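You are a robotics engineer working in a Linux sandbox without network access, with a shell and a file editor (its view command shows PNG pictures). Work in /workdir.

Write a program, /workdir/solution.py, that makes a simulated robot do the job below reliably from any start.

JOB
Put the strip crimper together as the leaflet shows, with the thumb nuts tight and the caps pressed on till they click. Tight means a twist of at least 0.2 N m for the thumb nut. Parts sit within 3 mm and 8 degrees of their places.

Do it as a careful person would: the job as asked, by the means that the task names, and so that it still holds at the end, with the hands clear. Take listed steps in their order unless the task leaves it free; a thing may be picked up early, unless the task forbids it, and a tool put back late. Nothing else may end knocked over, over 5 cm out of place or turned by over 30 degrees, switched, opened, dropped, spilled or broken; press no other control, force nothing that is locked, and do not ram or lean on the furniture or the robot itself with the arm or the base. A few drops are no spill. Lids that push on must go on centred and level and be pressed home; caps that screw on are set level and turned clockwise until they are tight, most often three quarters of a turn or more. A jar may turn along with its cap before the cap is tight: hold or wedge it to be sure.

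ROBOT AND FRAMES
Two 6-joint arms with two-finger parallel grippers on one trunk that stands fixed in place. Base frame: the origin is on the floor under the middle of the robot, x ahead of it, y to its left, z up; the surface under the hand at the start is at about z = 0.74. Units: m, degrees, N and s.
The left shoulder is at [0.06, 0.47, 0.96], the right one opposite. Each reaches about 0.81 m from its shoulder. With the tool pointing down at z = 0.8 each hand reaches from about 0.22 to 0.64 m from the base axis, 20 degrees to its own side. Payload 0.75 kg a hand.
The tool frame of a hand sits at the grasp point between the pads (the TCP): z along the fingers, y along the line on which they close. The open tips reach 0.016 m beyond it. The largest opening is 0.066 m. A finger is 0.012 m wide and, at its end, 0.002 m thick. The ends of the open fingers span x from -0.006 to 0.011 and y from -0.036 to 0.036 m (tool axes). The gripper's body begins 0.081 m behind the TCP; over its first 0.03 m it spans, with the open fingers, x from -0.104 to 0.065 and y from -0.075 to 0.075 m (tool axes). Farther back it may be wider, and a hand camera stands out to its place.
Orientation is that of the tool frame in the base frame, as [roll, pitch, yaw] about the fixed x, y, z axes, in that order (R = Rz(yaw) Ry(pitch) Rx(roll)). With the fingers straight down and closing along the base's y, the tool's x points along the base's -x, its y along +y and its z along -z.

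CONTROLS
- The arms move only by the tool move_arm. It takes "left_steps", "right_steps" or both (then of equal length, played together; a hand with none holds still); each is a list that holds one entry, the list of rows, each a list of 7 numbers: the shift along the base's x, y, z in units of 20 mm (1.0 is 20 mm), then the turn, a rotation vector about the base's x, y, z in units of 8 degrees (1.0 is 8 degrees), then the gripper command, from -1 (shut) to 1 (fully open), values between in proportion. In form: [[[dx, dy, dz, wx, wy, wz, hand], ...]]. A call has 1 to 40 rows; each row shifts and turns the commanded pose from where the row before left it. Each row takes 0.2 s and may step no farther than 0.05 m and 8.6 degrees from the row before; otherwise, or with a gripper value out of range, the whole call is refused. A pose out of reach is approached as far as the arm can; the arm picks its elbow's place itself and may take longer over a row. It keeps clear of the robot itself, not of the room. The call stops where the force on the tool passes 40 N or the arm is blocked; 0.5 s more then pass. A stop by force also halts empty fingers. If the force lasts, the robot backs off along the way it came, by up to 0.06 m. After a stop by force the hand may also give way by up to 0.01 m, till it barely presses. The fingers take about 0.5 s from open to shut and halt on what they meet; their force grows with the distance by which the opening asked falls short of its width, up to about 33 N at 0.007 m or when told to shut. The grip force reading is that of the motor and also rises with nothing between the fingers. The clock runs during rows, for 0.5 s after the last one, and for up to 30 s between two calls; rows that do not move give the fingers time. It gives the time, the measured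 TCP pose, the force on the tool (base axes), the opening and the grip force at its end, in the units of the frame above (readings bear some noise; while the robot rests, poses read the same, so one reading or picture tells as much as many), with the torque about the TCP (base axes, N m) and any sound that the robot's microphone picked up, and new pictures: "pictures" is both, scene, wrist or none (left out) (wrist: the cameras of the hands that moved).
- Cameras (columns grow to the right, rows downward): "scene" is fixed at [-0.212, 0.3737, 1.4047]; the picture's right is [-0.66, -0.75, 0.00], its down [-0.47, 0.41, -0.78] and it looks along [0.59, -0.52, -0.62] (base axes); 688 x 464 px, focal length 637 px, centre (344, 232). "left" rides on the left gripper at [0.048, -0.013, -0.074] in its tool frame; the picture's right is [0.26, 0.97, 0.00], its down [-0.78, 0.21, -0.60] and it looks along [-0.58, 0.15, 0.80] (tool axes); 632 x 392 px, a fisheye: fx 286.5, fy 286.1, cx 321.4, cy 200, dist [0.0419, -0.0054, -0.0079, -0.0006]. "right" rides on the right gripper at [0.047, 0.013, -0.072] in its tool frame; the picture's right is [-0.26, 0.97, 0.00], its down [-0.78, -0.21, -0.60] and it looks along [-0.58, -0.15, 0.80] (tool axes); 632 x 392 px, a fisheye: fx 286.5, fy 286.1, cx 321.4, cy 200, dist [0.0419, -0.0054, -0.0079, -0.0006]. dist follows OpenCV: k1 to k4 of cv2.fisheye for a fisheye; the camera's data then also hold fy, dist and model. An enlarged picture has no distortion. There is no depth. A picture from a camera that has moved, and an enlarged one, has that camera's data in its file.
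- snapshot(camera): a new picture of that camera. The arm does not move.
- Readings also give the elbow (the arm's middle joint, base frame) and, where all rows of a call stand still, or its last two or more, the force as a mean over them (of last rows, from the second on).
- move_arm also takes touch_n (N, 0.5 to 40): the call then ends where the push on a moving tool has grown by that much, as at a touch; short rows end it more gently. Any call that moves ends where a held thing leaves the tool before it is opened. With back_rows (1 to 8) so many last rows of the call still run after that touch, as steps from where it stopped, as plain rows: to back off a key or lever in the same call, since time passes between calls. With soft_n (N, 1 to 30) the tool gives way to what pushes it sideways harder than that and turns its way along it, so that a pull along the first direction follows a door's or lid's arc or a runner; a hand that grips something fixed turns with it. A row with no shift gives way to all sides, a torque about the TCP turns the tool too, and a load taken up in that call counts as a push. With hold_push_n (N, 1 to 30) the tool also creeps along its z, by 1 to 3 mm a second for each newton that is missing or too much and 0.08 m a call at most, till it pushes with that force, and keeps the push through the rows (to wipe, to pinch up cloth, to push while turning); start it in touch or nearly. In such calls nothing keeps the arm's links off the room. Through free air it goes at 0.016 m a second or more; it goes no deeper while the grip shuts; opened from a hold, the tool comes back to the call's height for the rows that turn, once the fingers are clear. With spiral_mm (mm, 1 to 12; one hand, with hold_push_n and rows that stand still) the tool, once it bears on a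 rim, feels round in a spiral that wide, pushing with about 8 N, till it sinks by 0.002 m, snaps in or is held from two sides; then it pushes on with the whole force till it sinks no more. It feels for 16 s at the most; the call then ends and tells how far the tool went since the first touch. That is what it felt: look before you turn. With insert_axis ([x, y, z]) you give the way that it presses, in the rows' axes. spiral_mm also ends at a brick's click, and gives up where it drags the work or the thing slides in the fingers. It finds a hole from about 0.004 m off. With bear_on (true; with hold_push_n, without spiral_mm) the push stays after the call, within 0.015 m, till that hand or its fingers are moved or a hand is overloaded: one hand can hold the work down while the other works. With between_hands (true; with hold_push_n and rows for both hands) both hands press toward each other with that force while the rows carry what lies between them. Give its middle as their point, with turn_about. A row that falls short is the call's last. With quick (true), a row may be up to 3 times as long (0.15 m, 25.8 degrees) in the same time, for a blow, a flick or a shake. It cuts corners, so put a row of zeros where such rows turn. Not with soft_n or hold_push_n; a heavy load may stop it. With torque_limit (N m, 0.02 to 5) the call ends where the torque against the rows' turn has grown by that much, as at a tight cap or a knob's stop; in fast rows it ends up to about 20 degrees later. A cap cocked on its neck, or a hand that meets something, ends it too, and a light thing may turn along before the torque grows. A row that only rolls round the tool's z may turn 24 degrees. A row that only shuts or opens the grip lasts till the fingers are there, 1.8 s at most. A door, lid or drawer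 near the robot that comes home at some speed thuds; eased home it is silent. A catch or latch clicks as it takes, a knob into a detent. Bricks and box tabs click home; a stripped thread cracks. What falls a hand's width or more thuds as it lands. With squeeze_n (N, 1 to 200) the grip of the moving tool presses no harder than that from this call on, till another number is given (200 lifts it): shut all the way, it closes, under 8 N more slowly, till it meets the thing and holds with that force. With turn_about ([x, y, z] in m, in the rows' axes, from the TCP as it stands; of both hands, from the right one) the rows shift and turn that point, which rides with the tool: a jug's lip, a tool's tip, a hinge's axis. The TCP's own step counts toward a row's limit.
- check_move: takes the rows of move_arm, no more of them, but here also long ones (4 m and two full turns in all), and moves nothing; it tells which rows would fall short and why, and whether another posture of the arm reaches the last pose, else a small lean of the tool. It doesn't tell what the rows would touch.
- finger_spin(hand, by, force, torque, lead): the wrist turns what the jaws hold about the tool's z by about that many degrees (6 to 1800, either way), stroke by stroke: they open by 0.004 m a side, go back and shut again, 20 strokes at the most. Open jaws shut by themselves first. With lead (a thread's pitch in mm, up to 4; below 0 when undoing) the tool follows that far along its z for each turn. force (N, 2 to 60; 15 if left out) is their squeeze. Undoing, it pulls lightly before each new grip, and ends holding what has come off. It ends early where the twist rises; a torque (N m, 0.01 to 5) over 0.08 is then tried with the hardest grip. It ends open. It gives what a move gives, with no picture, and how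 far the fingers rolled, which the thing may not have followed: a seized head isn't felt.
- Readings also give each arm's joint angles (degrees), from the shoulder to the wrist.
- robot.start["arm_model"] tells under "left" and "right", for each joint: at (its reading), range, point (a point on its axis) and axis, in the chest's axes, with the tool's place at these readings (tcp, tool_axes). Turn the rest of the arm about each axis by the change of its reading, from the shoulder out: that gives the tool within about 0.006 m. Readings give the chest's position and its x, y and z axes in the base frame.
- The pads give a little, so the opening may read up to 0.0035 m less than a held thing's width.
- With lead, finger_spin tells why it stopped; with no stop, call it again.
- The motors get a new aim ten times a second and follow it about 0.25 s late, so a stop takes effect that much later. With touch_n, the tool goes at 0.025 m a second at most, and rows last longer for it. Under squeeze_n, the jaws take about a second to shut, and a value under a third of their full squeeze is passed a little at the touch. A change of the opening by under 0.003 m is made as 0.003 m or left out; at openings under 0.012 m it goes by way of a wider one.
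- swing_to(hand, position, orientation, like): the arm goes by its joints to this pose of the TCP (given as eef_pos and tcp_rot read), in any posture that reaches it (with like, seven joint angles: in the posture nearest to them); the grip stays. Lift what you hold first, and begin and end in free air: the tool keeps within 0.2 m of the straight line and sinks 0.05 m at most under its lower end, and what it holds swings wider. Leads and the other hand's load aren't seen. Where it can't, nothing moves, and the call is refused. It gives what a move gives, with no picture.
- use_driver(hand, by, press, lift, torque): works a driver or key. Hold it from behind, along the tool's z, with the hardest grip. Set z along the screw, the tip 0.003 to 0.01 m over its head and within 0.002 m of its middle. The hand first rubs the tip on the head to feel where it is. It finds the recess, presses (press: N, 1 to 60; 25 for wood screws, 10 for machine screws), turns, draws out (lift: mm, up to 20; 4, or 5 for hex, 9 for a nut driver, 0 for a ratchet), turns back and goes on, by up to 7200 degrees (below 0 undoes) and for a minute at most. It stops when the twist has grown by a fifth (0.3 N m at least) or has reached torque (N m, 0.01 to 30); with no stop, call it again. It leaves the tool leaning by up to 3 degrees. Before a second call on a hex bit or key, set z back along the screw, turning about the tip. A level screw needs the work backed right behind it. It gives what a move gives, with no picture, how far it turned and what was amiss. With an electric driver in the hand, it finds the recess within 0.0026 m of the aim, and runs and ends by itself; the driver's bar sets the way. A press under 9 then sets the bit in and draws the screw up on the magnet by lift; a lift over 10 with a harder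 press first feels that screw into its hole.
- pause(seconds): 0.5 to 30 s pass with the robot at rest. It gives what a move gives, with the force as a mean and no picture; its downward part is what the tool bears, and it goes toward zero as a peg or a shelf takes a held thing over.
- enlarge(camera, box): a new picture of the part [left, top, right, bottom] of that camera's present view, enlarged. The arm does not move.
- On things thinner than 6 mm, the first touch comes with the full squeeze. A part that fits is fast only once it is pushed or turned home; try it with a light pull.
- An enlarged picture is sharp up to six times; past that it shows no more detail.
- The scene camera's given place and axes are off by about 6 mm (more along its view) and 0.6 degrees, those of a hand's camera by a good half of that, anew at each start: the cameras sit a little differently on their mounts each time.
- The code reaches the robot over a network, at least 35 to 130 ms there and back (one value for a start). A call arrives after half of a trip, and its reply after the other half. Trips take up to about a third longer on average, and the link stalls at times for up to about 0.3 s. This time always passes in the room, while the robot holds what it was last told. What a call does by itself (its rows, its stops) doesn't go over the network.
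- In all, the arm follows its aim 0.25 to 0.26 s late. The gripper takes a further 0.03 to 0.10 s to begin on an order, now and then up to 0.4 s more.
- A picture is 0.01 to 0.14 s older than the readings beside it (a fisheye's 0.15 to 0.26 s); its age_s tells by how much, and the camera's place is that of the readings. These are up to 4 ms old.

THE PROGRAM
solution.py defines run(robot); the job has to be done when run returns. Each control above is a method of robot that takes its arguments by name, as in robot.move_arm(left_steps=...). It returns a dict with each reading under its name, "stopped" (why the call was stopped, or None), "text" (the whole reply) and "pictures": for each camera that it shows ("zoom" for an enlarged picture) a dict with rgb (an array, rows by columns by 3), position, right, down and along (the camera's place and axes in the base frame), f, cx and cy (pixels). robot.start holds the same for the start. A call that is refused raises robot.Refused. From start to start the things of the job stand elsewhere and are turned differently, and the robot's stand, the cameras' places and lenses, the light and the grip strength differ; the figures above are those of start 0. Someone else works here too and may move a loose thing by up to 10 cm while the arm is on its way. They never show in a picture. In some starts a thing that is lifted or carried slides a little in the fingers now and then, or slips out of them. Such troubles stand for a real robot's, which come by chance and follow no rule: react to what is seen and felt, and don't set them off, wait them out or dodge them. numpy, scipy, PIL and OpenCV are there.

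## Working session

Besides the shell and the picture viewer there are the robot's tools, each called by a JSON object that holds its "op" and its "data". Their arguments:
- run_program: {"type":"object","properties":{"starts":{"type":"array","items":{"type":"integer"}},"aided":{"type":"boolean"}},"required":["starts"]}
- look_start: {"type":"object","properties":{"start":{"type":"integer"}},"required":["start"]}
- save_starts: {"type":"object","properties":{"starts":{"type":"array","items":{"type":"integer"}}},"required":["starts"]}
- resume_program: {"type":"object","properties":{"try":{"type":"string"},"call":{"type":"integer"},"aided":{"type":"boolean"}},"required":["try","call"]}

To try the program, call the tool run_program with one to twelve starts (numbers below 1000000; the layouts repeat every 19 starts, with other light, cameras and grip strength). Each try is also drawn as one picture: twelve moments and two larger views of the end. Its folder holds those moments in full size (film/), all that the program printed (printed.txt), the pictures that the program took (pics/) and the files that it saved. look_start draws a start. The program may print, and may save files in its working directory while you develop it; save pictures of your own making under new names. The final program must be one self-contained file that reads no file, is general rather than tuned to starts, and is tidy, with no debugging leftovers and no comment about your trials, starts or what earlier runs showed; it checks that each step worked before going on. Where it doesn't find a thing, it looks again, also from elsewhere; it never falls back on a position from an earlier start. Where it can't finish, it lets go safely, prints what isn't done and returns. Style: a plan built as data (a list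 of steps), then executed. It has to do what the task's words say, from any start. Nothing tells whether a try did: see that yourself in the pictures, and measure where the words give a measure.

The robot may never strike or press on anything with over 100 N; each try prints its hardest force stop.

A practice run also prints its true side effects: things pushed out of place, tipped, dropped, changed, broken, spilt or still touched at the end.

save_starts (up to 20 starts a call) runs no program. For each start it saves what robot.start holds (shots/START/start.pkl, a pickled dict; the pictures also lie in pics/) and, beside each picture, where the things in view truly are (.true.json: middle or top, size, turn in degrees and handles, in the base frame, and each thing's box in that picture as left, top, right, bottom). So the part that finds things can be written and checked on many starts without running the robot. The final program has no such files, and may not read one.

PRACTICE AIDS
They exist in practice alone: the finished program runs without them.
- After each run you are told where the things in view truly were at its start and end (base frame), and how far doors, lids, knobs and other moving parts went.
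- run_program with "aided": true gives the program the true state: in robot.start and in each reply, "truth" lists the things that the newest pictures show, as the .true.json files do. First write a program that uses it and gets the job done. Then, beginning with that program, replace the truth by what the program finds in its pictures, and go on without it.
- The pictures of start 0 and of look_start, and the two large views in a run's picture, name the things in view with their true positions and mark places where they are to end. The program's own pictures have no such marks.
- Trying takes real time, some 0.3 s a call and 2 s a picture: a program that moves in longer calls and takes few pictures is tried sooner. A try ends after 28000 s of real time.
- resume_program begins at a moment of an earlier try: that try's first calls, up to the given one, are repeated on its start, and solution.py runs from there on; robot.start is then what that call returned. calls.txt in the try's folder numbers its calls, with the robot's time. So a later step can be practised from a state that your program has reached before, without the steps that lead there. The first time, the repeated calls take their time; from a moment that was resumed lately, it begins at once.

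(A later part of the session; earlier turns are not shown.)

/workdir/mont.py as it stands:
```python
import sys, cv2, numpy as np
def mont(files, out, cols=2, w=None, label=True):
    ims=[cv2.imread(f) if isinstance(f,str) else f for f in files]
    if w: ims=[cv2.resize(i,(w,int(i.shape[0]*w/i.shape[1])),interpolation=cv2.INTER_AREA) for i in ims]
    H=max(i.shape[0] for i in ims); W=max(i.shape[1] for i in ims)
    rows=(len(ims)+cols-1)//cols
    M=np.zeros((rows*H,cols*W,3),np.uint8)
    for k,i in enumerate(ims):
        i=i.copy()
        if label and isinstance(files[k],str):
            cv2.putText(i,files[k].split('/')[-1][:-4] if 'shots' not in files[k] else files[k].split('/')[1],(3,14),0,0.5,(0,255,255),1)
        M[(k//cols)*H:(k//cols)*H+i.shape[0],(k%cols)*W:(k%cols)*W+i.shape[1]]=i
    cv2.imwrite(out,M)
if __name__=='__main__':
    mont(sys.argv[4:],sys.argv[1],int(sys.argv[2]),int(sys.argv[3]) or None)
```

```bash
cd /workdir; ls runs/004_start0; head -48 runs/004_start0/printed.txt; python3 mont.py tmp/a.png 4 480 runs/004_start0/pics/*_zoom.png
```

```text
calls.txt
film
film.png
log.pkl
pics
printed.txt
solution.py
/workdir/runs/004_start0
0 err mm [-1.  -1.9  4.6] deg [ 0.6 -0.2 -0.1] F [ 1.4 -0.1  5.2] [31.  10.9 96.3  0.5 72.3 30.9]
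0 err mm [-1.6 -1.6  4.5] deg [ 0.6 -0.2  0. ] F [1.2 1.5 3.7] [ 31.1  17.  104.1   0.5  58.4  30.7]
40 err mm [-3.9 -1.7  2.1] deg [0.7 0.7 0.1] F [-5.4 -2.2 -0.4] [ 31.   17.3 104.1   1.2  58.9  -9.8]
100 err mm [-3.5 -2.2  1.3] deg [-0.   1.8 -0.3] F [-4.  -1.8  0.1] [ 30.9  18.2 103.    1.1  60.4 -69.3]
160 err mm [-2.7 -2.2  1.5] deg [-1.2  1.7 -0.4] F [-4.3 -2.3  1.5] [  31.4   18.5  102.5   -0.1   61.1 -128.2]
100 err mm [-1.7 -2.   0.2] deg [0.1 1.7 0.1] F [-9.5 -6.4 -1.5] [ 32.1  21.5  87.4   1.   72.5 -68.3]
20 err mm [-0.2 -2.  -4.8] deg [0.1 1.  0.1] F [ 4.4  3.7 -4.1] [ 36.8  18.6 106.1   0.8  56.2  16.2]
-70 err mm [-4.3 -1.9 -5.2] deg [-1.3  0.4  0.5] F [-3.6 -1.7 -3.5] [ 31.9  18.4 104.1  -1.   58.5 102. ]
0 1 [-4.1 -1.3 -4.7] err mm [-5.1 -1.3 -4.7] deg [-0.1  1.   0.1] F [ 1.3  2.1 -2.7]
0 1 [-3.2 -1.9 -4.1] err mm [-5.2 -1.9 -4.1] deg [0.1 1.  0.1] F [-3.9 -0.9 -2.5]
0 1 [-2.9 -1.8 -3.9] err mm [-5.9 -1.8 -3.9] deg [0.1 0.9 0.1] F [-2.4 -0.9 -1.6]
0 1 [-1.7 -2.4 -3.4] err mm [-5.7 -2.4 -3.4] deg [0.1 0.8 0.1] F [-5.1 -1.8 -1.3]
0 1 [-1.  -2.  -3.1] err mm [-6.  -2.  -3.1] deg [0.2 0.7 0.1] F [-4.9 -2.7 -0.9]
0 1 [ 1.2 -1.5 -1.3] err mm [-4.8 -1.5 -1.3] deg [0.4 0.5 0.1] F [-6.4 -3.2 -0.6]
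0 -1 [ 1.4 -1.4 -1.2] err mm [-3.6 -1.4 -1.2] deg [0.4 0.4 0.1] F [-5.3 -2.  -0.2]
0 -1 [ 1.4 -1.4 -1.2] err mm [-2.6 -1.4 -1.2] deg [0.4 0.4 0.1] F [ 0.4 -0.5  0.1]
0 -1 [ 1.4 -1.4 -1.1] err mm [-1.6 -1.4 -1.1] deg [0.4 0.4 0.1] F [0.7 1.2 0.2]
0 -1 [ 1.1 -1.  -1.2] err mm [-0.9 -1.  -1.2] deg [0.4 0.4 0.1] F [5.4 2.8 0.8]
0 -1 [ 0.5 -0.9 -1.5] err mm [-0.5 -0.9 -1.5] deg [0.4 0.5 0.1] F [ 5.6  2.3 -0.3]
0 -1 [-0.9 -1.1 -2.7] err mm [-0.9 -1.1 -2.7] deg [0.3 0.5 0.1] F [8.  4.6 0. ]
0 -1 [-2.3 -1.7 -3.9] err mm [-1.3 -1.7 -3.9] deg [0.3 0.7 0.1] F [ 8.2  3.8 -2.3]
0 -1 [-4.2 -2.8 -5.4] err mm [-2.2 -2.8 -5.4] deg [0.1 1.  0.1] F [10.8  4.6 -2. ]
0 1 [-4.2 -2.8 -5.4] err mm [-3.2 -2.8 -5.4] deg [0.1 1.  0.1] F [ 5.   3.9 -1.6]
0 1 [-4.2 -2.8 -5.3] err mm [-4.2 -2.8 -5.3] deg [0.1 0.9 0.1] F [ 4.6  2.9 -2. ]
1 1 [-4.1 -2.7 -5.1] err mm [-4.1 -3.7 -5.1] deg [0.1 0.9 0.1] F [ 0.6  0.4 -4.4]
1 1 [-4.8 -1.5 -5. ] err mm [-4.8 -3.5 -5. ] deg [0.1 0.9 0.1] F [-2.  -1.4 -2.9]
1 1 [-3.1 -0.7 -3.7] err mm [-3.1 -3.7 -3.7] deg [0.3 0.6 0.1] F [-4.  -2.9 -2.9]
1 1 [-3.4  0.3 -3.3] err mm [-3.4 -3.7 -3.3] deg [0.3 0.6 0.1] F [-1.5 -2.1 -1.7]
1 1 [-2.9  1.6 -2.2] err mm [-2.9 -3.4 -2.2] deg [0.3 0.5 0.1] F [-3.9 -3.1 -1.9]
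1 1 [-3.6  2.7 -2.1] err mm [-3.6 -3.3 -2.1] deg [0.3 0.5 0.1] F [-2.9 -3.1 -1.2]
1 -1 [-3.5  2.8 -2. ] err mm [-3.5 -2.2 -2. ] deg [0.4 0.5 0.1] F [-2.  -1.5 -1. ]
1 -1 [-3.4  2.8 -2. ] err mm [-3.4 -1.2 -2. ] deg [0.4 0.5 0.1] F [ 0.8  0.8 -1.4]
1 -1 [-3.3  2.7 -1.9] err mm [-3.3 -0.3 -1.9] deg [0.4 0.5 0.1] F [ 3.2  2.4 -1.2]
1 -1 [-3.2  2.2 -2. ] err mm [-3.2  0.2 -2. ] deg [0.4 0.5 0.1] F [ 7.3  4.3 -0.7]
1 -1 [-2.5  0.9 -2. ] err mm [-2.5 -0.1 -2. ] deg [ 0.4  0.5 -0. ] F [ 5.7  3.5 -0.7]
1 -1 [-2.4  0.4 -2.1] err mm [-2.4  0.4 -2.1] deg [0.3 0.5 0.1] F [ 6.5  3.8 -0.1]
1 -1 [-2.5 -1.5 -2.8] err mm [-2.5 -0.5 -2.8] deg [ 0.3  0.6 -0. ] F [ 7.1  5.9 -0.8]
1 -1 [-2.  -2.9 -3. ] err mm [-2.  -0.9 -3. ] deg [0.3 0.6 0.1] F [ 8.   5.7 -0.5]
1 1 [-2.  -2.9 -3. ] err mm [-2.  -1.9 -3. ] deg [ 0.3  0.6 -0. ] F [ 3.5  2.1 -1.5]
1 1 [-2.1 -2.9 -2.9] err mm [-2.1 -2.9 -2.9] deg [ 0.3  0.6 -0. ] F [ 4.5  2.2 -0.2]
2 1 [-2.2 -2.6 -2.8] err mm [-2.2 -2.6 -3.8] deg [0.3 0.6 0.1] F [-0.2  0.6 -2.8]
2 1 [-2.2 -2.7 -2.7] err mm [-2.2 -2.7 -4.7] deg [0.3 0.6 0.1] F [ 3.   1.5 -4.1]
2 1 [-3.3 -3.4 -2.5] err mm [-3.3 -3.4 -5.5] deg [0.1 1.  0.1] F [ 0.9  0.4 -4.4]
2 1 [-3.2 -3.3 -2.3] err mm [-3.2 -3.3 -6.3] deg [0.1 0.9 0.1] F [ 4.2  2.1 -4.5]
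2 1 [-3.6 -3.5 -2. ] err mm [-3.6 -3.5 -7. ] deg [0.  1.1 0.1] F [ 2.6  1.8 -5.7]
2 1 [-3.5 -3.2 -1.8] err mm [-3.5 -3.2 -7.8] deg [0.1 1.  0.1] F [ 4.5  3.3 -5.8]
2 -1 [-3.5 -3.2 -1.5] err mm [-3.5 -3.2 -6.5] deg [0.1 1.  0.1] F [ 4.5  2.2 -5.6]
```

View /workdir/tmp/a.png

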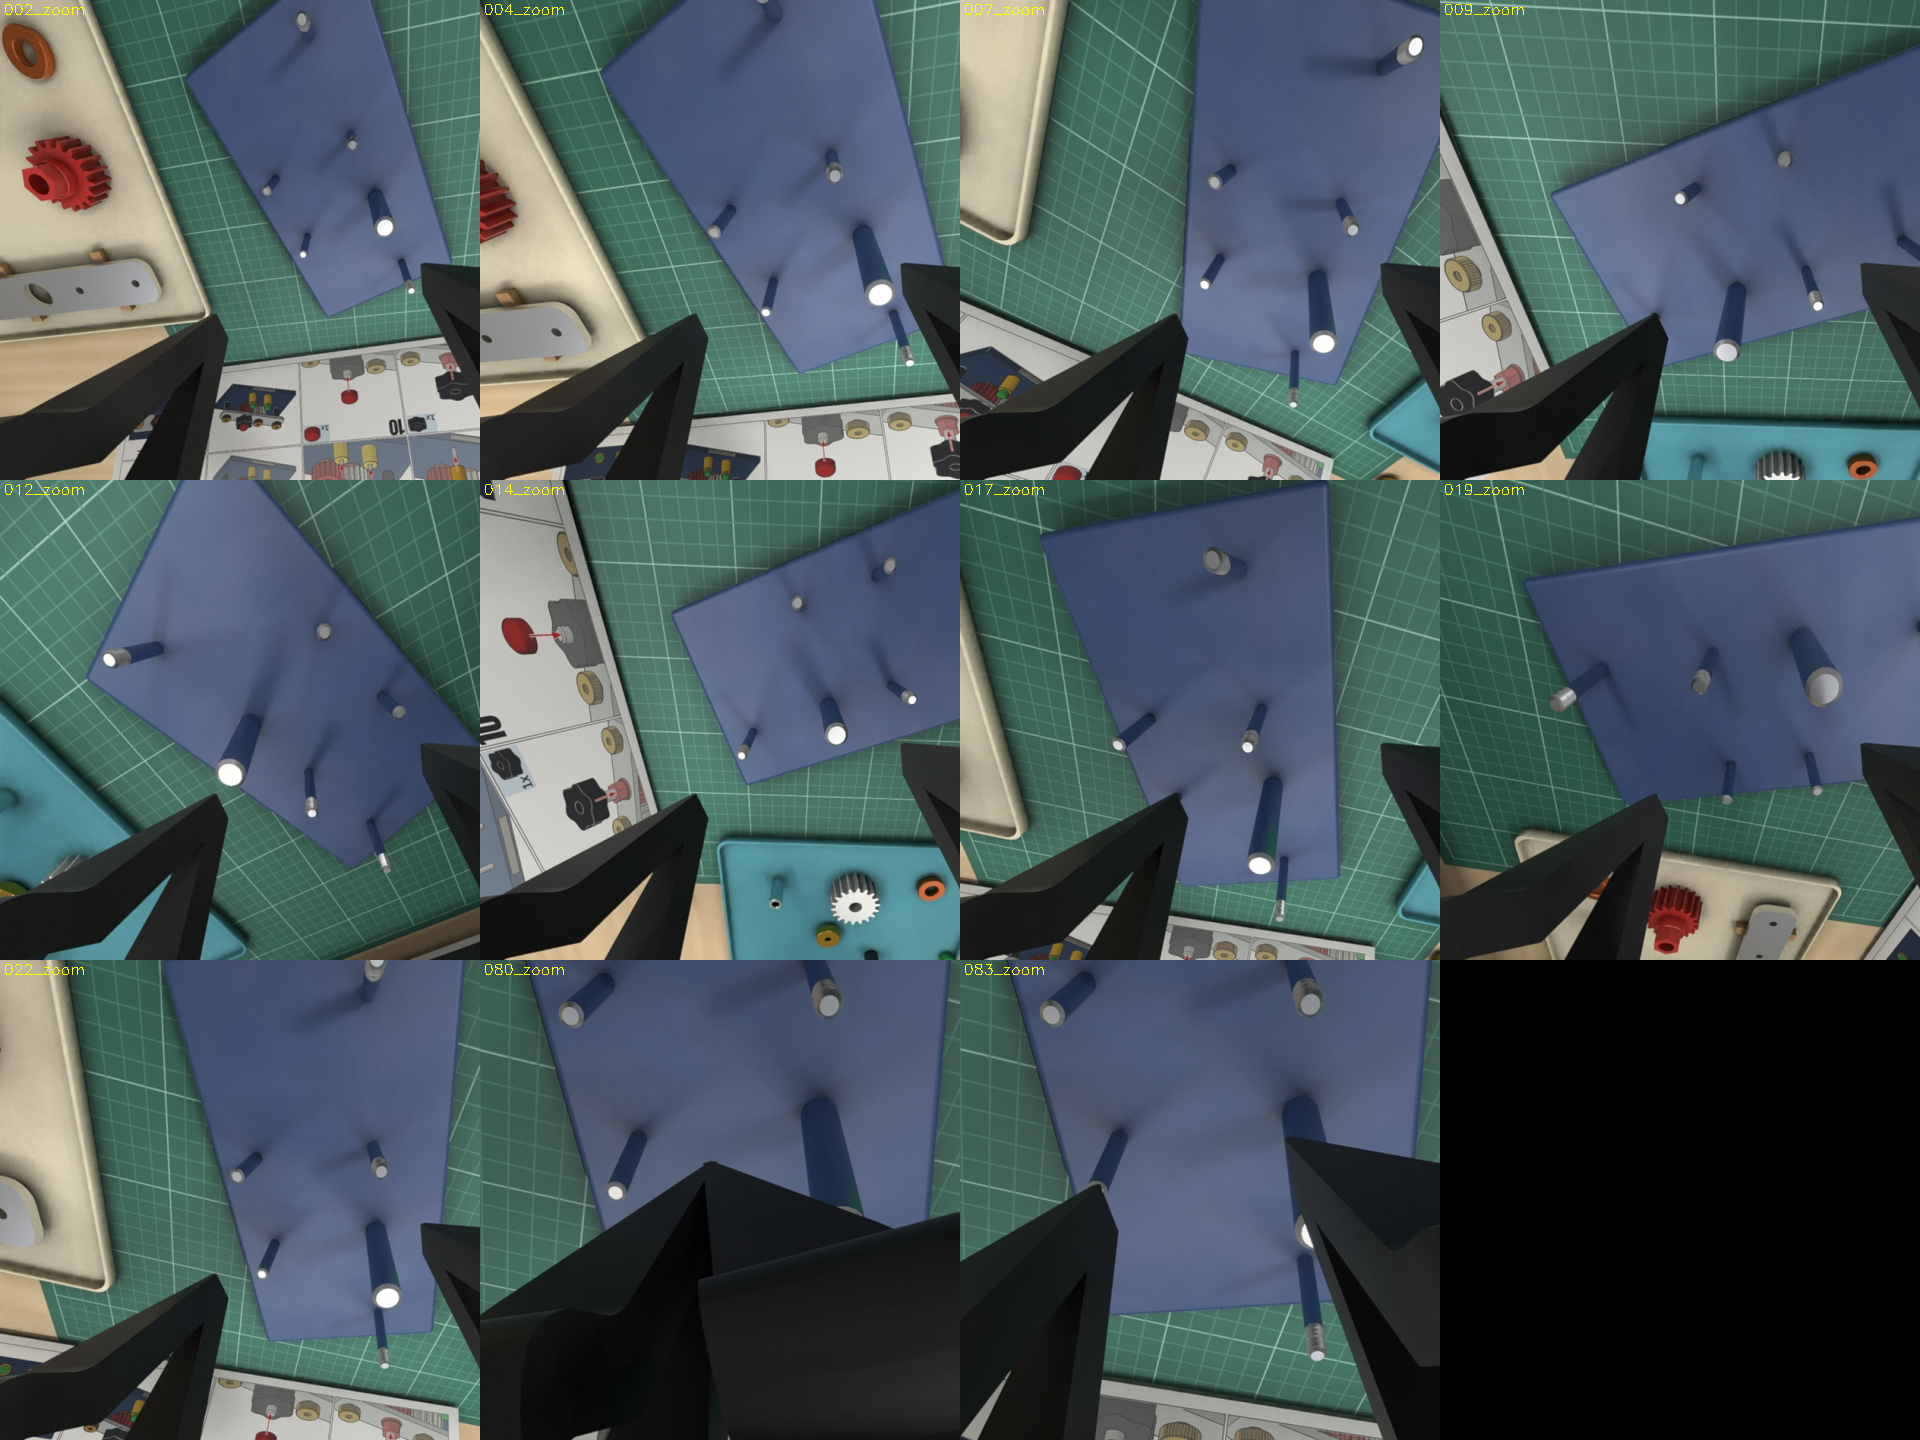

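```bash
cd /workdir; ls runs/004_start0/pics | tail -12; python3 mont.py tmp/a.png 2 0 $(ls runs/004_start0/pics/*_right.png | tail -3) runs/004_start0/film/11*.png; cat runs/004_start0/calls.txt | head -24
```

```text
019_zoom.json
019_zoom.png
022_zoom.json
022_zoom.png
079_right.json
079_right.png
080_zoom.json
080_zoom.png
081_right.json
081_right.png
083_zoom.json
083_zoom.png
1 2.2 s move_arm
2 2.3 s enlarge
3 3.9 s move_arm
4 4.0 s enlarge
5 6.2 s move_arm
6 6.3 s enlarge
7 8.9 s move_arm
8 9.0 s enlarge
9 11.6 s move_arm
10 11.7 s enlarge
11 14.3 s move_arm
12 14.4 s enlarge
13 17.6 s move_arm
14 17.7 s enlarge
15 21.1 s move_arm
16 21.2 s enlarge
17 24.6 s move_arm
18 24.7 s enlarge
19 25.7 s move_arm
20 26.6 s move_arm
21 27.6 s move_arm
22 28.6 s move_arm
23 29.6 s move_arm
24 30.6 s move_arm
```

View /workdir/tmp/a.png

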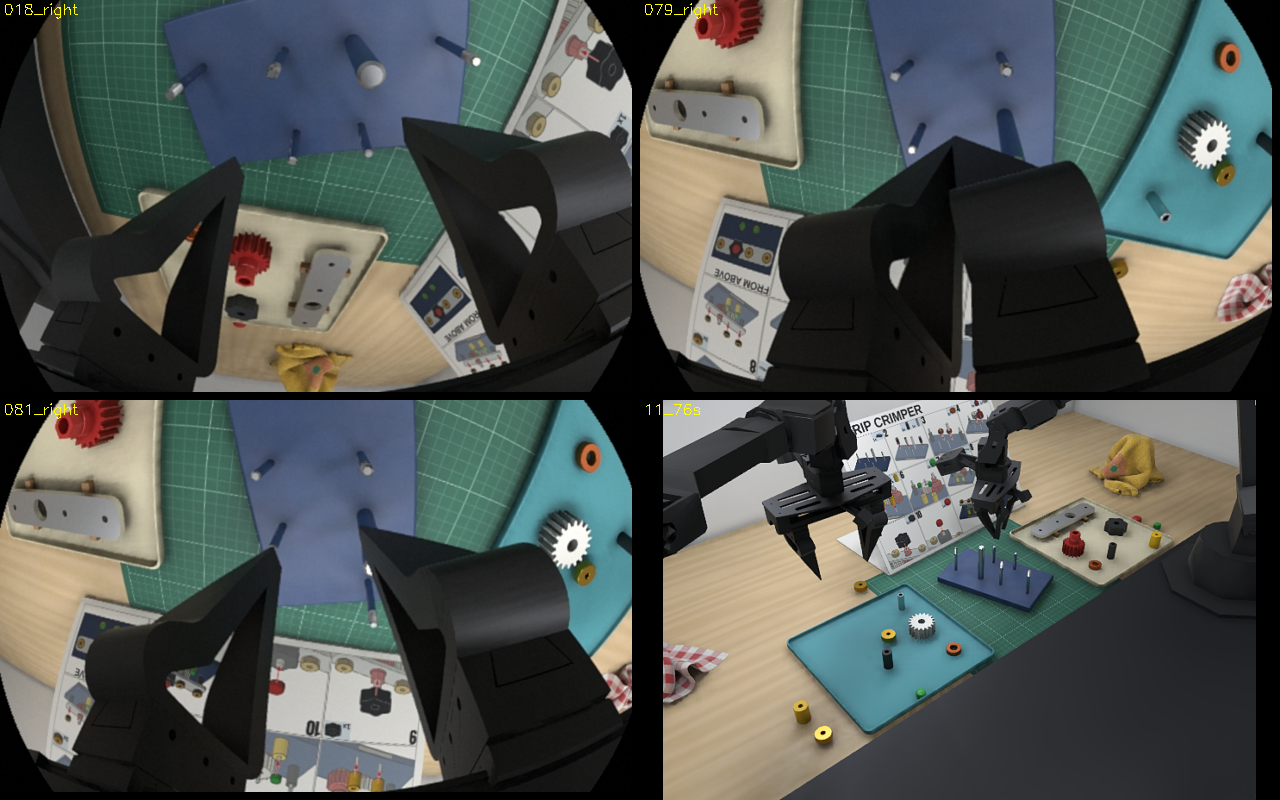

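```bash
cd /workdir; python3 - <<'E'
import json,numpy as np,cv2
from scipy.spatial.transform import Rotation as Rot
np.set_printoptions(precision=1,suppress=True,linewidth=160)
c=json.load(open('runs/002_start0/pics/004_zoom.json'));print(c)
R=np.array([c['right'],c['down'],c['along']]).T;p=np.array(c['position'])
def hit(u,z):
    d=R@[(u[0]-c['cx'])/c['f'],(u[1]-c['cy'])/c['f'],1];return p+d*(z-p[2])/d[2]
for z in (0.752,0.754,0.756):
  cs=np.array([hit(u,z) for u in [(38,212),(192,57),(656,202),(530,377)]]);ctr=cs.mean(0)
  ex=(cs[0]+cs[1]-cs[2]-cs[3]);ex/=np.linalg.norm(ex);ey=np.cross([0,0,1],ex);B=np.array([ex,ey,[0,0,1]])
  print(z,ctr*1e3,np.degrees(np.arctan2(ex[1],ex[0])),(cs-ctr)@B.T*1e3)
for n,f,t in [('A',(137,174),(136,55)),('S',(269,218),(273,50)),('p1',(338,134),(341,49)),('p2',(449,170),(455,84)),('M',(375,251),(381,131)),('B',(517,297),(527,177))]:
    F=hit(f,z);zs=np.arange(.76,.85,.0002);e=[np.linalg.norm((hit(t,zz)-F)[:2]) for zz in zs]
    print(n,B@(F-ctr)*1e3,(zs[np.argmin(e)]-z)*1e3)
print(np.linalg.norm(hit((38,212),z)-p)/c['f']*1e3)
E
python3 - <<'E'
import cv2
im=cv2.imread('/workdir/runs/004_start0/pics/083_zoom.png');im2=cv2.imread('/workdir/runs/004_start0/pics/019_zoom.png');im3=cv2.imread('/workdir/runs/002_start0/pics/004_zoom.png')
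import numpy as np
t=[im[0:110,40:200],im[0:110,390:550],im[440:550,390:550],im2[210:320,420:580],im2[210:320,110:270],im3[30:140,190:350],im3[115:225,300:460],im3[310:420,450:610],im2[80:190,80:240]]
t=[cv2.resize(x,None,fx=3,fy=3,interpolation=cv2.INTER_CUBIC) for x in t]
cv2.imwrite('/workdir/tmp/a.png',np.vstack([np.hstack(t[i:i+3]) for i in (0,3,6)]))
E
```

```text
{'position': [-0.212, 0.3737, 1.4047], 'right': [-0.6591, -0.7521, 0.0], 'down': [-0.4665, 0.4088, -0.7844], 'along': [0.5899, -0.517, -0.6202], 'f': 2923.6, 'cx': 155.9, 'cy': 332.9, 'age_s': 0.022}
0.752 [ 419.1 -276.8  752. ] 19.179962539388804 [[ 100.8   61.6    0. ]
 [ 102.2  -61.6    0. ]
 [-100.9  -60.4    0. ]
 [-102.1   60.4    0. ]]
0.754 [ 417.1 -274.8  754. ] 19.17996253938879 [[ 100.5   61.4    0. ]
 [ 101.9  -61.4    0. ]
 [-100.6  -60.2    0. ]
 [-101.7   60.2    0. ]]
0.756 [ 415.2 -272.8  756. ] 19.179962539388793 [[ 100.1   61.2    0. ]
 [ 101.6  -61.2    0. ]
 [-100.3  -60.1    0. ]
 [-101.4   60.1    0. ]]
A [80.  21.2  0. ] 54.199999999994475
S [22.5 21.5  0. ] 74.79999999999221
p1 [ 25.1 -41.2   0. ] 39.399999999996105
p2 [-23.1 -40.4   0. ] 39.599999999996086
M [-21.4  20.5   0. ] 53.79999999999452
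B [-78.6  20.1   0. ] 53.19999999999459
0.37812044893136115
```

View /workdir/tmp/a.png

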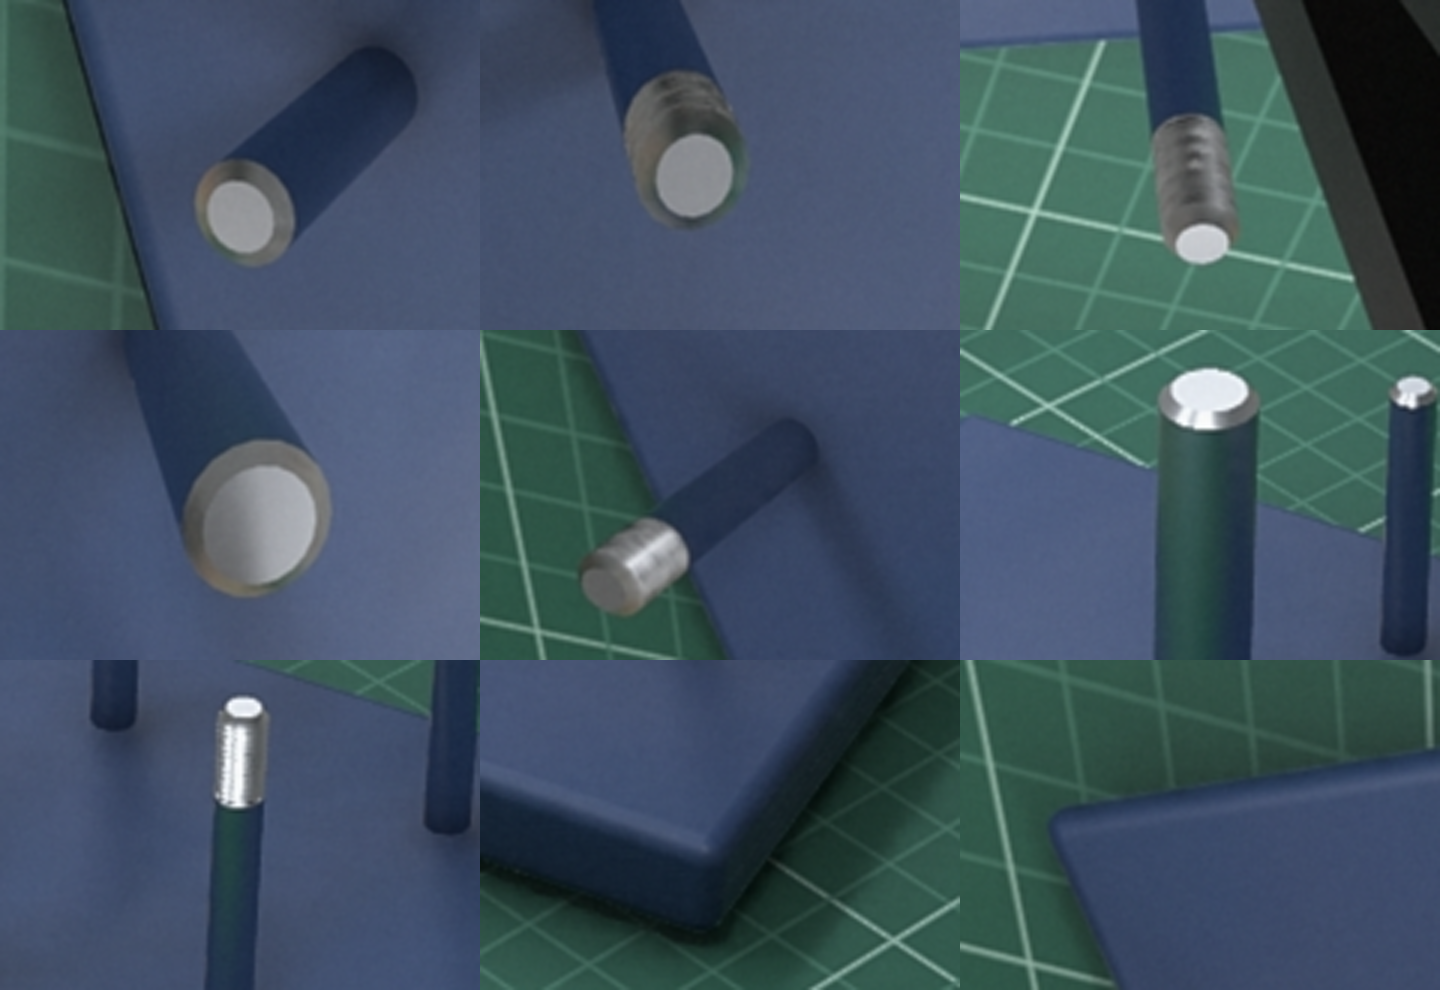

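```bash
cd /workdir; cat > vis.py <<'E'
import numpy as np, cv2, json
from scipy.spatial.transform import Rotation as Rot
Z=np.array([0,0,1.])
def rot(v): return Rot.from_rotvec(v).as_matrix()
def pose(R=np.eye(3),p=(0,0,0)):
    T=np.eye(4);T[:3,:3]=R;T[:3,3]=p;return T
def inv(T): return pose(T[:3,:3].T,-T[:3,:3].T@T[:3,3])
def app(T,X): return np.asarray(X)@T[:3,:3].T+T[:3,3]
def unit(v): return v/np.linalg.norm(v,axis=-1,keepdims=True)
class Pic:
    def __init__(s,d):
        s.rgb=np.asarray(d['rgb']);s.f=d['f'];s.c=np.array([d['cx'],d['cy']],float)-PIXOFF
        s.fy=d.get('fy',s.f);s.dist=d.get('dist')
        s.T=pose(Rot.from_matrix(np.array([d['right'],d['down'],d['along']]).T).as_matrix(),d['position'])
        s.h,s.w=s.rgb.shape[:2]
        s.L=cv2.GaussianBlur(np.log(s.rgb.astype(np.float32)+20),(0,0),0.7)
        s.V=cv2.GaussianBlur(s.rgb.astype(np.float32),(0,0),0.7)
    def uv(s,X):
        X=np.asarray(X,float)
        if s.dist is None: return X[...,:2]/np.maximum(X[...,2:],1e-3)*s.f+s.c
        r=np.hypot(X[...,0],X[...,1])+1e-12;t=np.arctan2(r,X[...,2]);k=s.dist
        return X[...,:2]*(t*(1+k[0]*t**2+k[1]*t**4+k[2]*t**6+k[3]*t**8)/r)[...,None]*[s.f,s.fy]+s.c
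    def ray(s,u):
        a=(np.asarray(u,float)-s.c)/[s.f,s.fy]
        if s.dist is None: return unit(np.concatenate([a,np.ones_like(a[...,:1])],-1))
        d=np.linalg.norm(a,axis=-1,keepdims=True)+1e-12;t=d;k=s.dist
        for _ in range(8): t=d/(1+k[0]*t**2+k[1]*t**4+k[2]*t**6+k[3]*t**8)
        return np.concatenate([a/d*np.sin(t),np.cos(t)],-1)
PIXOFF=0.5
def load(fn):
    d=json.load(open(fn[:-4]+'.json'));d['rgb']=cv2.imread(fn)[...,::-1].copy();return Pic(d)
def sample(im,uv):
    sh=uv.shape[:-1];u=uv.reshape(-1,sh[-1],2).astype(np.float32)
    return cv2.remap(im,u[...,0],u[...,1],cv2.INTER_LINEAR,borderMode=cv2.BORDER_REPLICATE).reshape(sh+(-1,))
# edges: X points, T tangents, N outward hint, cue (weights on log rgb; zero = any contrast), g group name
def circle(c,r,n=40,cue=(0,0,0),g=''):
    a=(np.arange(n)+.5)*2*np.pi/n;e=np.c_[np.cos(a),np.sin(a),0*a]
    return dict(X=np.asarray(c)+r*e,T=np.cross(Z,e),N=e,cue=np.tile(cue,(n,1)).astype(float),g=np.array([g]*n))
def flanks(c,r,z0,z1,eye,n=10,cue=(0,0,0),g=''):
    d=np.asarray(eye[:2])-c[:2];D=np.linalg.norm(d)
    if D<1.3*r: return None
    a=np.arctan2(d[1],d[0])+np.arccos(r/D)*np.repeat([1,-1],n);e=np.c_[np.cos(a),np.sin(a),0*a]
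    X=r*e+[c[0],c[1],0];X[:,2]=np.tile(np.linspace(z0,z1,n+2)[1:-1],2)
    return dict(X=X,T=np.tile(Z,(2*n,1)),N=e,cue=np.tile(cue,(2*n,1)).astype(float),g=np.array([g]*2*n))
def join(es):
    es=[e for e in es if e is not None];return {k:np.concatenate([e[k] for e in es]) for k in es[0]}
def pick(e,m): return {k:v[m] for k,v in e.items()}
def hidden(X,eye,cyls):
    d=eye-X;a=(d[:,:2]**2).sum(1)+1e-12;out=np.zeros(len(X),bool)
    for x,y,r,z0,z1 in cyls:
        o=X[:,:2]-[x,y];ta=(z0-X[:,2])/d[:,2];tb=(z1-X[:,2])/d[:,2]
        lo=np.maximum(np.minimum(ta,tb),0);hi=np.minimum(np.maximum(ta,tb),1)
        t=np.clip(-(o*d[:,:2]).sum(1)/a,lo,hi)
        out|=(hi>lo)&(np.linalg.norm(o+t[:,None]*d[:,:2],axis=1)<r)
    return out
def project(pic,T,e):
    X=app(T,e['X']);u=pic.uv(X);t=unit(pic.uv(X+1e-5*e['T']@T[:3,:3].T)-u);n=np.c_[t[:,1],-t[:,0]]
    n*=np.where(((pic.uv(X+1e-5*e['N']@T[:3,:3].T)-u)*n).sum(1)<0,-1,1)[:,None]
    return X,u,t,n
def profile(pic,u,t,n,cue,reach):
    """edge strength along each normal"""
    s=np.arange(-reach-1,reach+1.01,.5)
    P=u[:,None,None]+t[:,None,None]*np.array([-1.5,0,1.5])[None,:,None,None]+n[:,None,None]*s[None,None,:,None]
    L=sample(pic.L,P).mean(1);V=sample(pic.V,P).mean(1)
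    d=(V[:,:-2]-V[:,2:])/(V.mean((1,2),keepdims=True)+30)
    G=np.where(cue.any(1)[:,None],np.maximum(((L[:,:-2]-L[:,2:])*cue[:,None]).sum(2),0),np.sqrt((d**2).mean(2)))
    return s[1:-1],G
def peaks(s,G,floor=0.012):
    a,b,c=G[:,:-2],G[:,1:-1],G[:,2:]
    ok=(b>=a)&(b>c)&(b>floor)
    pos=s[1:-1]+0.25*(a-c)/np.minimum(a-2*b+c,-1e-9)
    return np.where(ok,pos,1e3),np.where(ok,b,0)
def fit(pic,T,model,sig,reaches=(14,7,4,3),mask=None,T0=None,pivot=(0,0,0)):
    """T: object in camera. sig: prior sigmas (rot xyz rad, shift xyz m; object axes) about T0"""
    T0=T if T0 is None else T0;W=np.diag(1/np.asarray(sig,float)**2);pivot=np.asarray(pivot,float)
    for reach in reaches:
        e=model(inv(T)[:3,3]);X,u,t,n=project(pic,T,e)
        m=(u>3).all(1)&(u[:,0]<pic.w-4)&(u[:,1]<pic.h-4)&(X[:,2]>0.02)
        if mask is not None: m&=~mask(X,u)
        if m.sum()<6: return None
        e=pick(e,m);X,u,t,n=X[m],u[m],t[m],n[m]
        pos,st=peaks(*profile(pic,u,t,n,e['cue'],reach))
        q=np.sqrt(np.minimum(st,.08)/.08)*np.sqrt(st/(st.max(1,keepdims=True)+1e-9))
        D=np.stack([((pic.uv(X+1e-5*T[:3,k])-u)*n).sum(1)/1e-5 for k in range(3)],1)
        J=np.c_[np.cross(e['X']-pivot,D),D]
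        E=inv(T0)@T;x0=np.r_[Rot.from_matrix(E[:3,:3]).as_rotvec(),app(E,pivot)-pivot]
        x=np.zeros(6);i=np.arange(len(u))
        for sc in np.geomspace(reach*.7,max(reach*.2,.6),6):
            r=pos-(J@x)[:,None];w=q/(1+(r/sc)**2)**2;k=w.argmax(1);w=w[i,k];y=np.where(w>1e-4,pos[i,k],0)
            H=(J.T*w)@J/sc**2*.25
            x=np.linalg.solve(H+W,(J.T*w)@y/sc**2*.25-W@x0)
        r=pos[i,k]-J@x;R=rot(x[:3]);T=T@pose(R,x[3:]+pivot-R@pivot)
    good=abs(r)<1.0
    return dict(T=T,cov=np.linalg.inv(H+W),e=e,u=u+n*(J@x)[:,None],n=n,r=r,w=w,good=good,frac=good.mean(),pts=u+n*y[:,None],mm=np.linalg.norm(D,axis=1),m=m)
def draw(pic,res,scale=1,im=None):
    if im is None: im=cv2.resize(pic.rgb[...,::-1],None,fx=scale,fy=scale,interpolation=cv2.INTER_CUBIC)
    for u,g in zip(res['u'],res['good']):
        cv2.circle(im,tuple(np.round(((u+.5)*scale-.5)*16).astype(int)),20,(0,255,0) if g else (0,0,255),-1,cv2.LINE_AA,4)
    return im
BD=dict(L=.2,W=.12,H=.014,rho=.003,xa=.0785,xm=.0215,y1=.02,xp=.024,y2=-.04,hs=.067,hS=.089,hp=.053,r=.003,rt=.002,c=.001,R=.006,Rt=.0045,C=.0015,rp=.003,rpt=.002)
def base_model(eye,D=BD,vis=True):
    es=[];rho=D['rho']
    for ax,sg in((0,1),(0,-1),(1,1),(1,-1)):
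        half=np.array([D['L'],D['W']])/2;n=50 if ax else 30;o=np.eye(3)[ax]*sg;t=np.eye(3)[1-ax]
        X=o*(half[ax]-rho)+np.linspace(-1,1,n)[:,None]*t*(half[1-ax]-.006)
        side=eye@o>half[ax];X[:,2]=rho if side else D['H']-rho
        v=eye-X[0];v-=t*(v@t);d=np.linalg.norm(v);N=np.cross(t,v)/d;N*=np.sign(N@o);N=N*np.sqrt(1-(rho/d)**2)+v*rho/d**2
        es.append(dict(X=X+rho*N,T=np.tile(t,(n,1)),N=np.tile(N,(n,1)),cue=np.tile([0,-1.,1],(n,1)),g=np.array([f'edge{ax}{sg}{"b" if side else "t"}']*n)))
    cyl=[]
    for nm,x,y,h,r,rt,c in[('B',-D['xa'],D['y1'],D['hs'],D['r'],D['rt'],D['c']),('M',-D['xm'],D['y1'],D['hs'],D['r'],D['rt'],D['c']),('A',D['xa'],D['y1'],D['hs'],D['r'],D['rt'],D['c']),('S',D['xm'],D['y1'],D['hS'],D['R'],D['Rt'],D['C']),('P',-D['xp'],D['y2'],D['hp'],D['rp'],D['rpt'],D['c']),('Q',D['xp'],D['y2'],D['hp'],D['rp'],D['rpt'],D['c'])]:
        es+=[circle([x,y,h],rt,16,g=nm+'top'),circle([x,y,h-c],r,20,g=nm+'ch'),flanks([x,y],r,D['H']+.003,h-c,eye,8,g=nm+'fl'),circle([x,y,D['H']],r,12,g=nm+'foot')]
        cyl+=[(x,y,r-.0002,D['H'],h-c-.0002),(x,y,rt-.0001,h-c,h-.0002)]
    e=join(es)
    return pick(e,~hidden(e['X'],eye,cyl)) if vis else e
E
cat > t1.py <<'E'
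from vis import *
import glob,pickle
from mont import mont
np.set_printoptions(precision=2,suppress=True,linewidth=160)
TB=pose(rot(Z*np.radians(20)),[.406,-.259,.74])
ims=[];out={}
for fn in sorted(glob.glob('runs/004_start0/pics/*zoom.png'))[:9]:
    pic=load(fn);T=inv(pic.T)@TB
    dark=cv2.dilate((pic.V.max(2)<60).astype(np.uint8),np.ones((9,9)))
    mask=lambda X,u:sample(dark,u[None])[0,:,0]>0
    piv=inv(T)[:3,3]
    r=fit(pic,T,lambda eye:(lambda e:pick(e,e['cue'].any(1)))(base_model(eye)),[.1]*3+[.01]*3,(70,40,20,10),mask,pivot=piv)
    r=fit(pic,r['T'],base_model,[.1]*3+[.01]*3,(20,10,6,4,3),mask,T0=T,pivot=piv)
    C=TB@inv(r['T'])
    print(fn[-12:],round(r['frac'],2),r['r'][r['good']].std().round(2),(C[:3,3]-pic.T[:3,3])*1e3,Rot.from_matrix(C[:3,:3]@pic.T[:3,:3].T).as_rotvec(degrees=True))
    ims.append(draw(pic,r));out[fn]=r['T']
pickle.dump(out,open('tmp/T1.pkl','wb'))
mont(ims,'tmp/a.png',3)
E
python3 t1.py
```

```text
002_zoom.png 0.68 0.46 [-0.16 -7.74  7.72] [-2.26 -1.17  6.58]
004_zoom.png 0.61 0.48 [-0.76 -5.02  8.19] [-2.07 -0.73  7.29]
007_zoom.png 0.58 0.48 [ 3.93 -6.32 10.43] [-2.44 -0.9   7.76]
009_zoom.png 0.58 0.45 [ 8.13 -0.92 13.02] [-2.76 -1.49  7.56]
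012_zoom.png 0.63 0.46 [ 9.53  3.57 10.04] [-1.51 -1.1   7.6 ]
014_zoom.png 0.6 0.41 [ 7.66 -1.68 12.73] [-2.71 -1.78  6.9 ]
017_zoom.png 0.63 0.48 [ 0.54 -4.97  9.98] [-1.95 -0.87  7.55]
019_zoom.png 0.62 0.45 [-5.79  3.35  8.14] [-1.84 -1.3   7.7 ]
022_zoom.png 0.55 0.49 [ 1.22 -6.04  9.02] [-2.04 -0.72  7.59]
```

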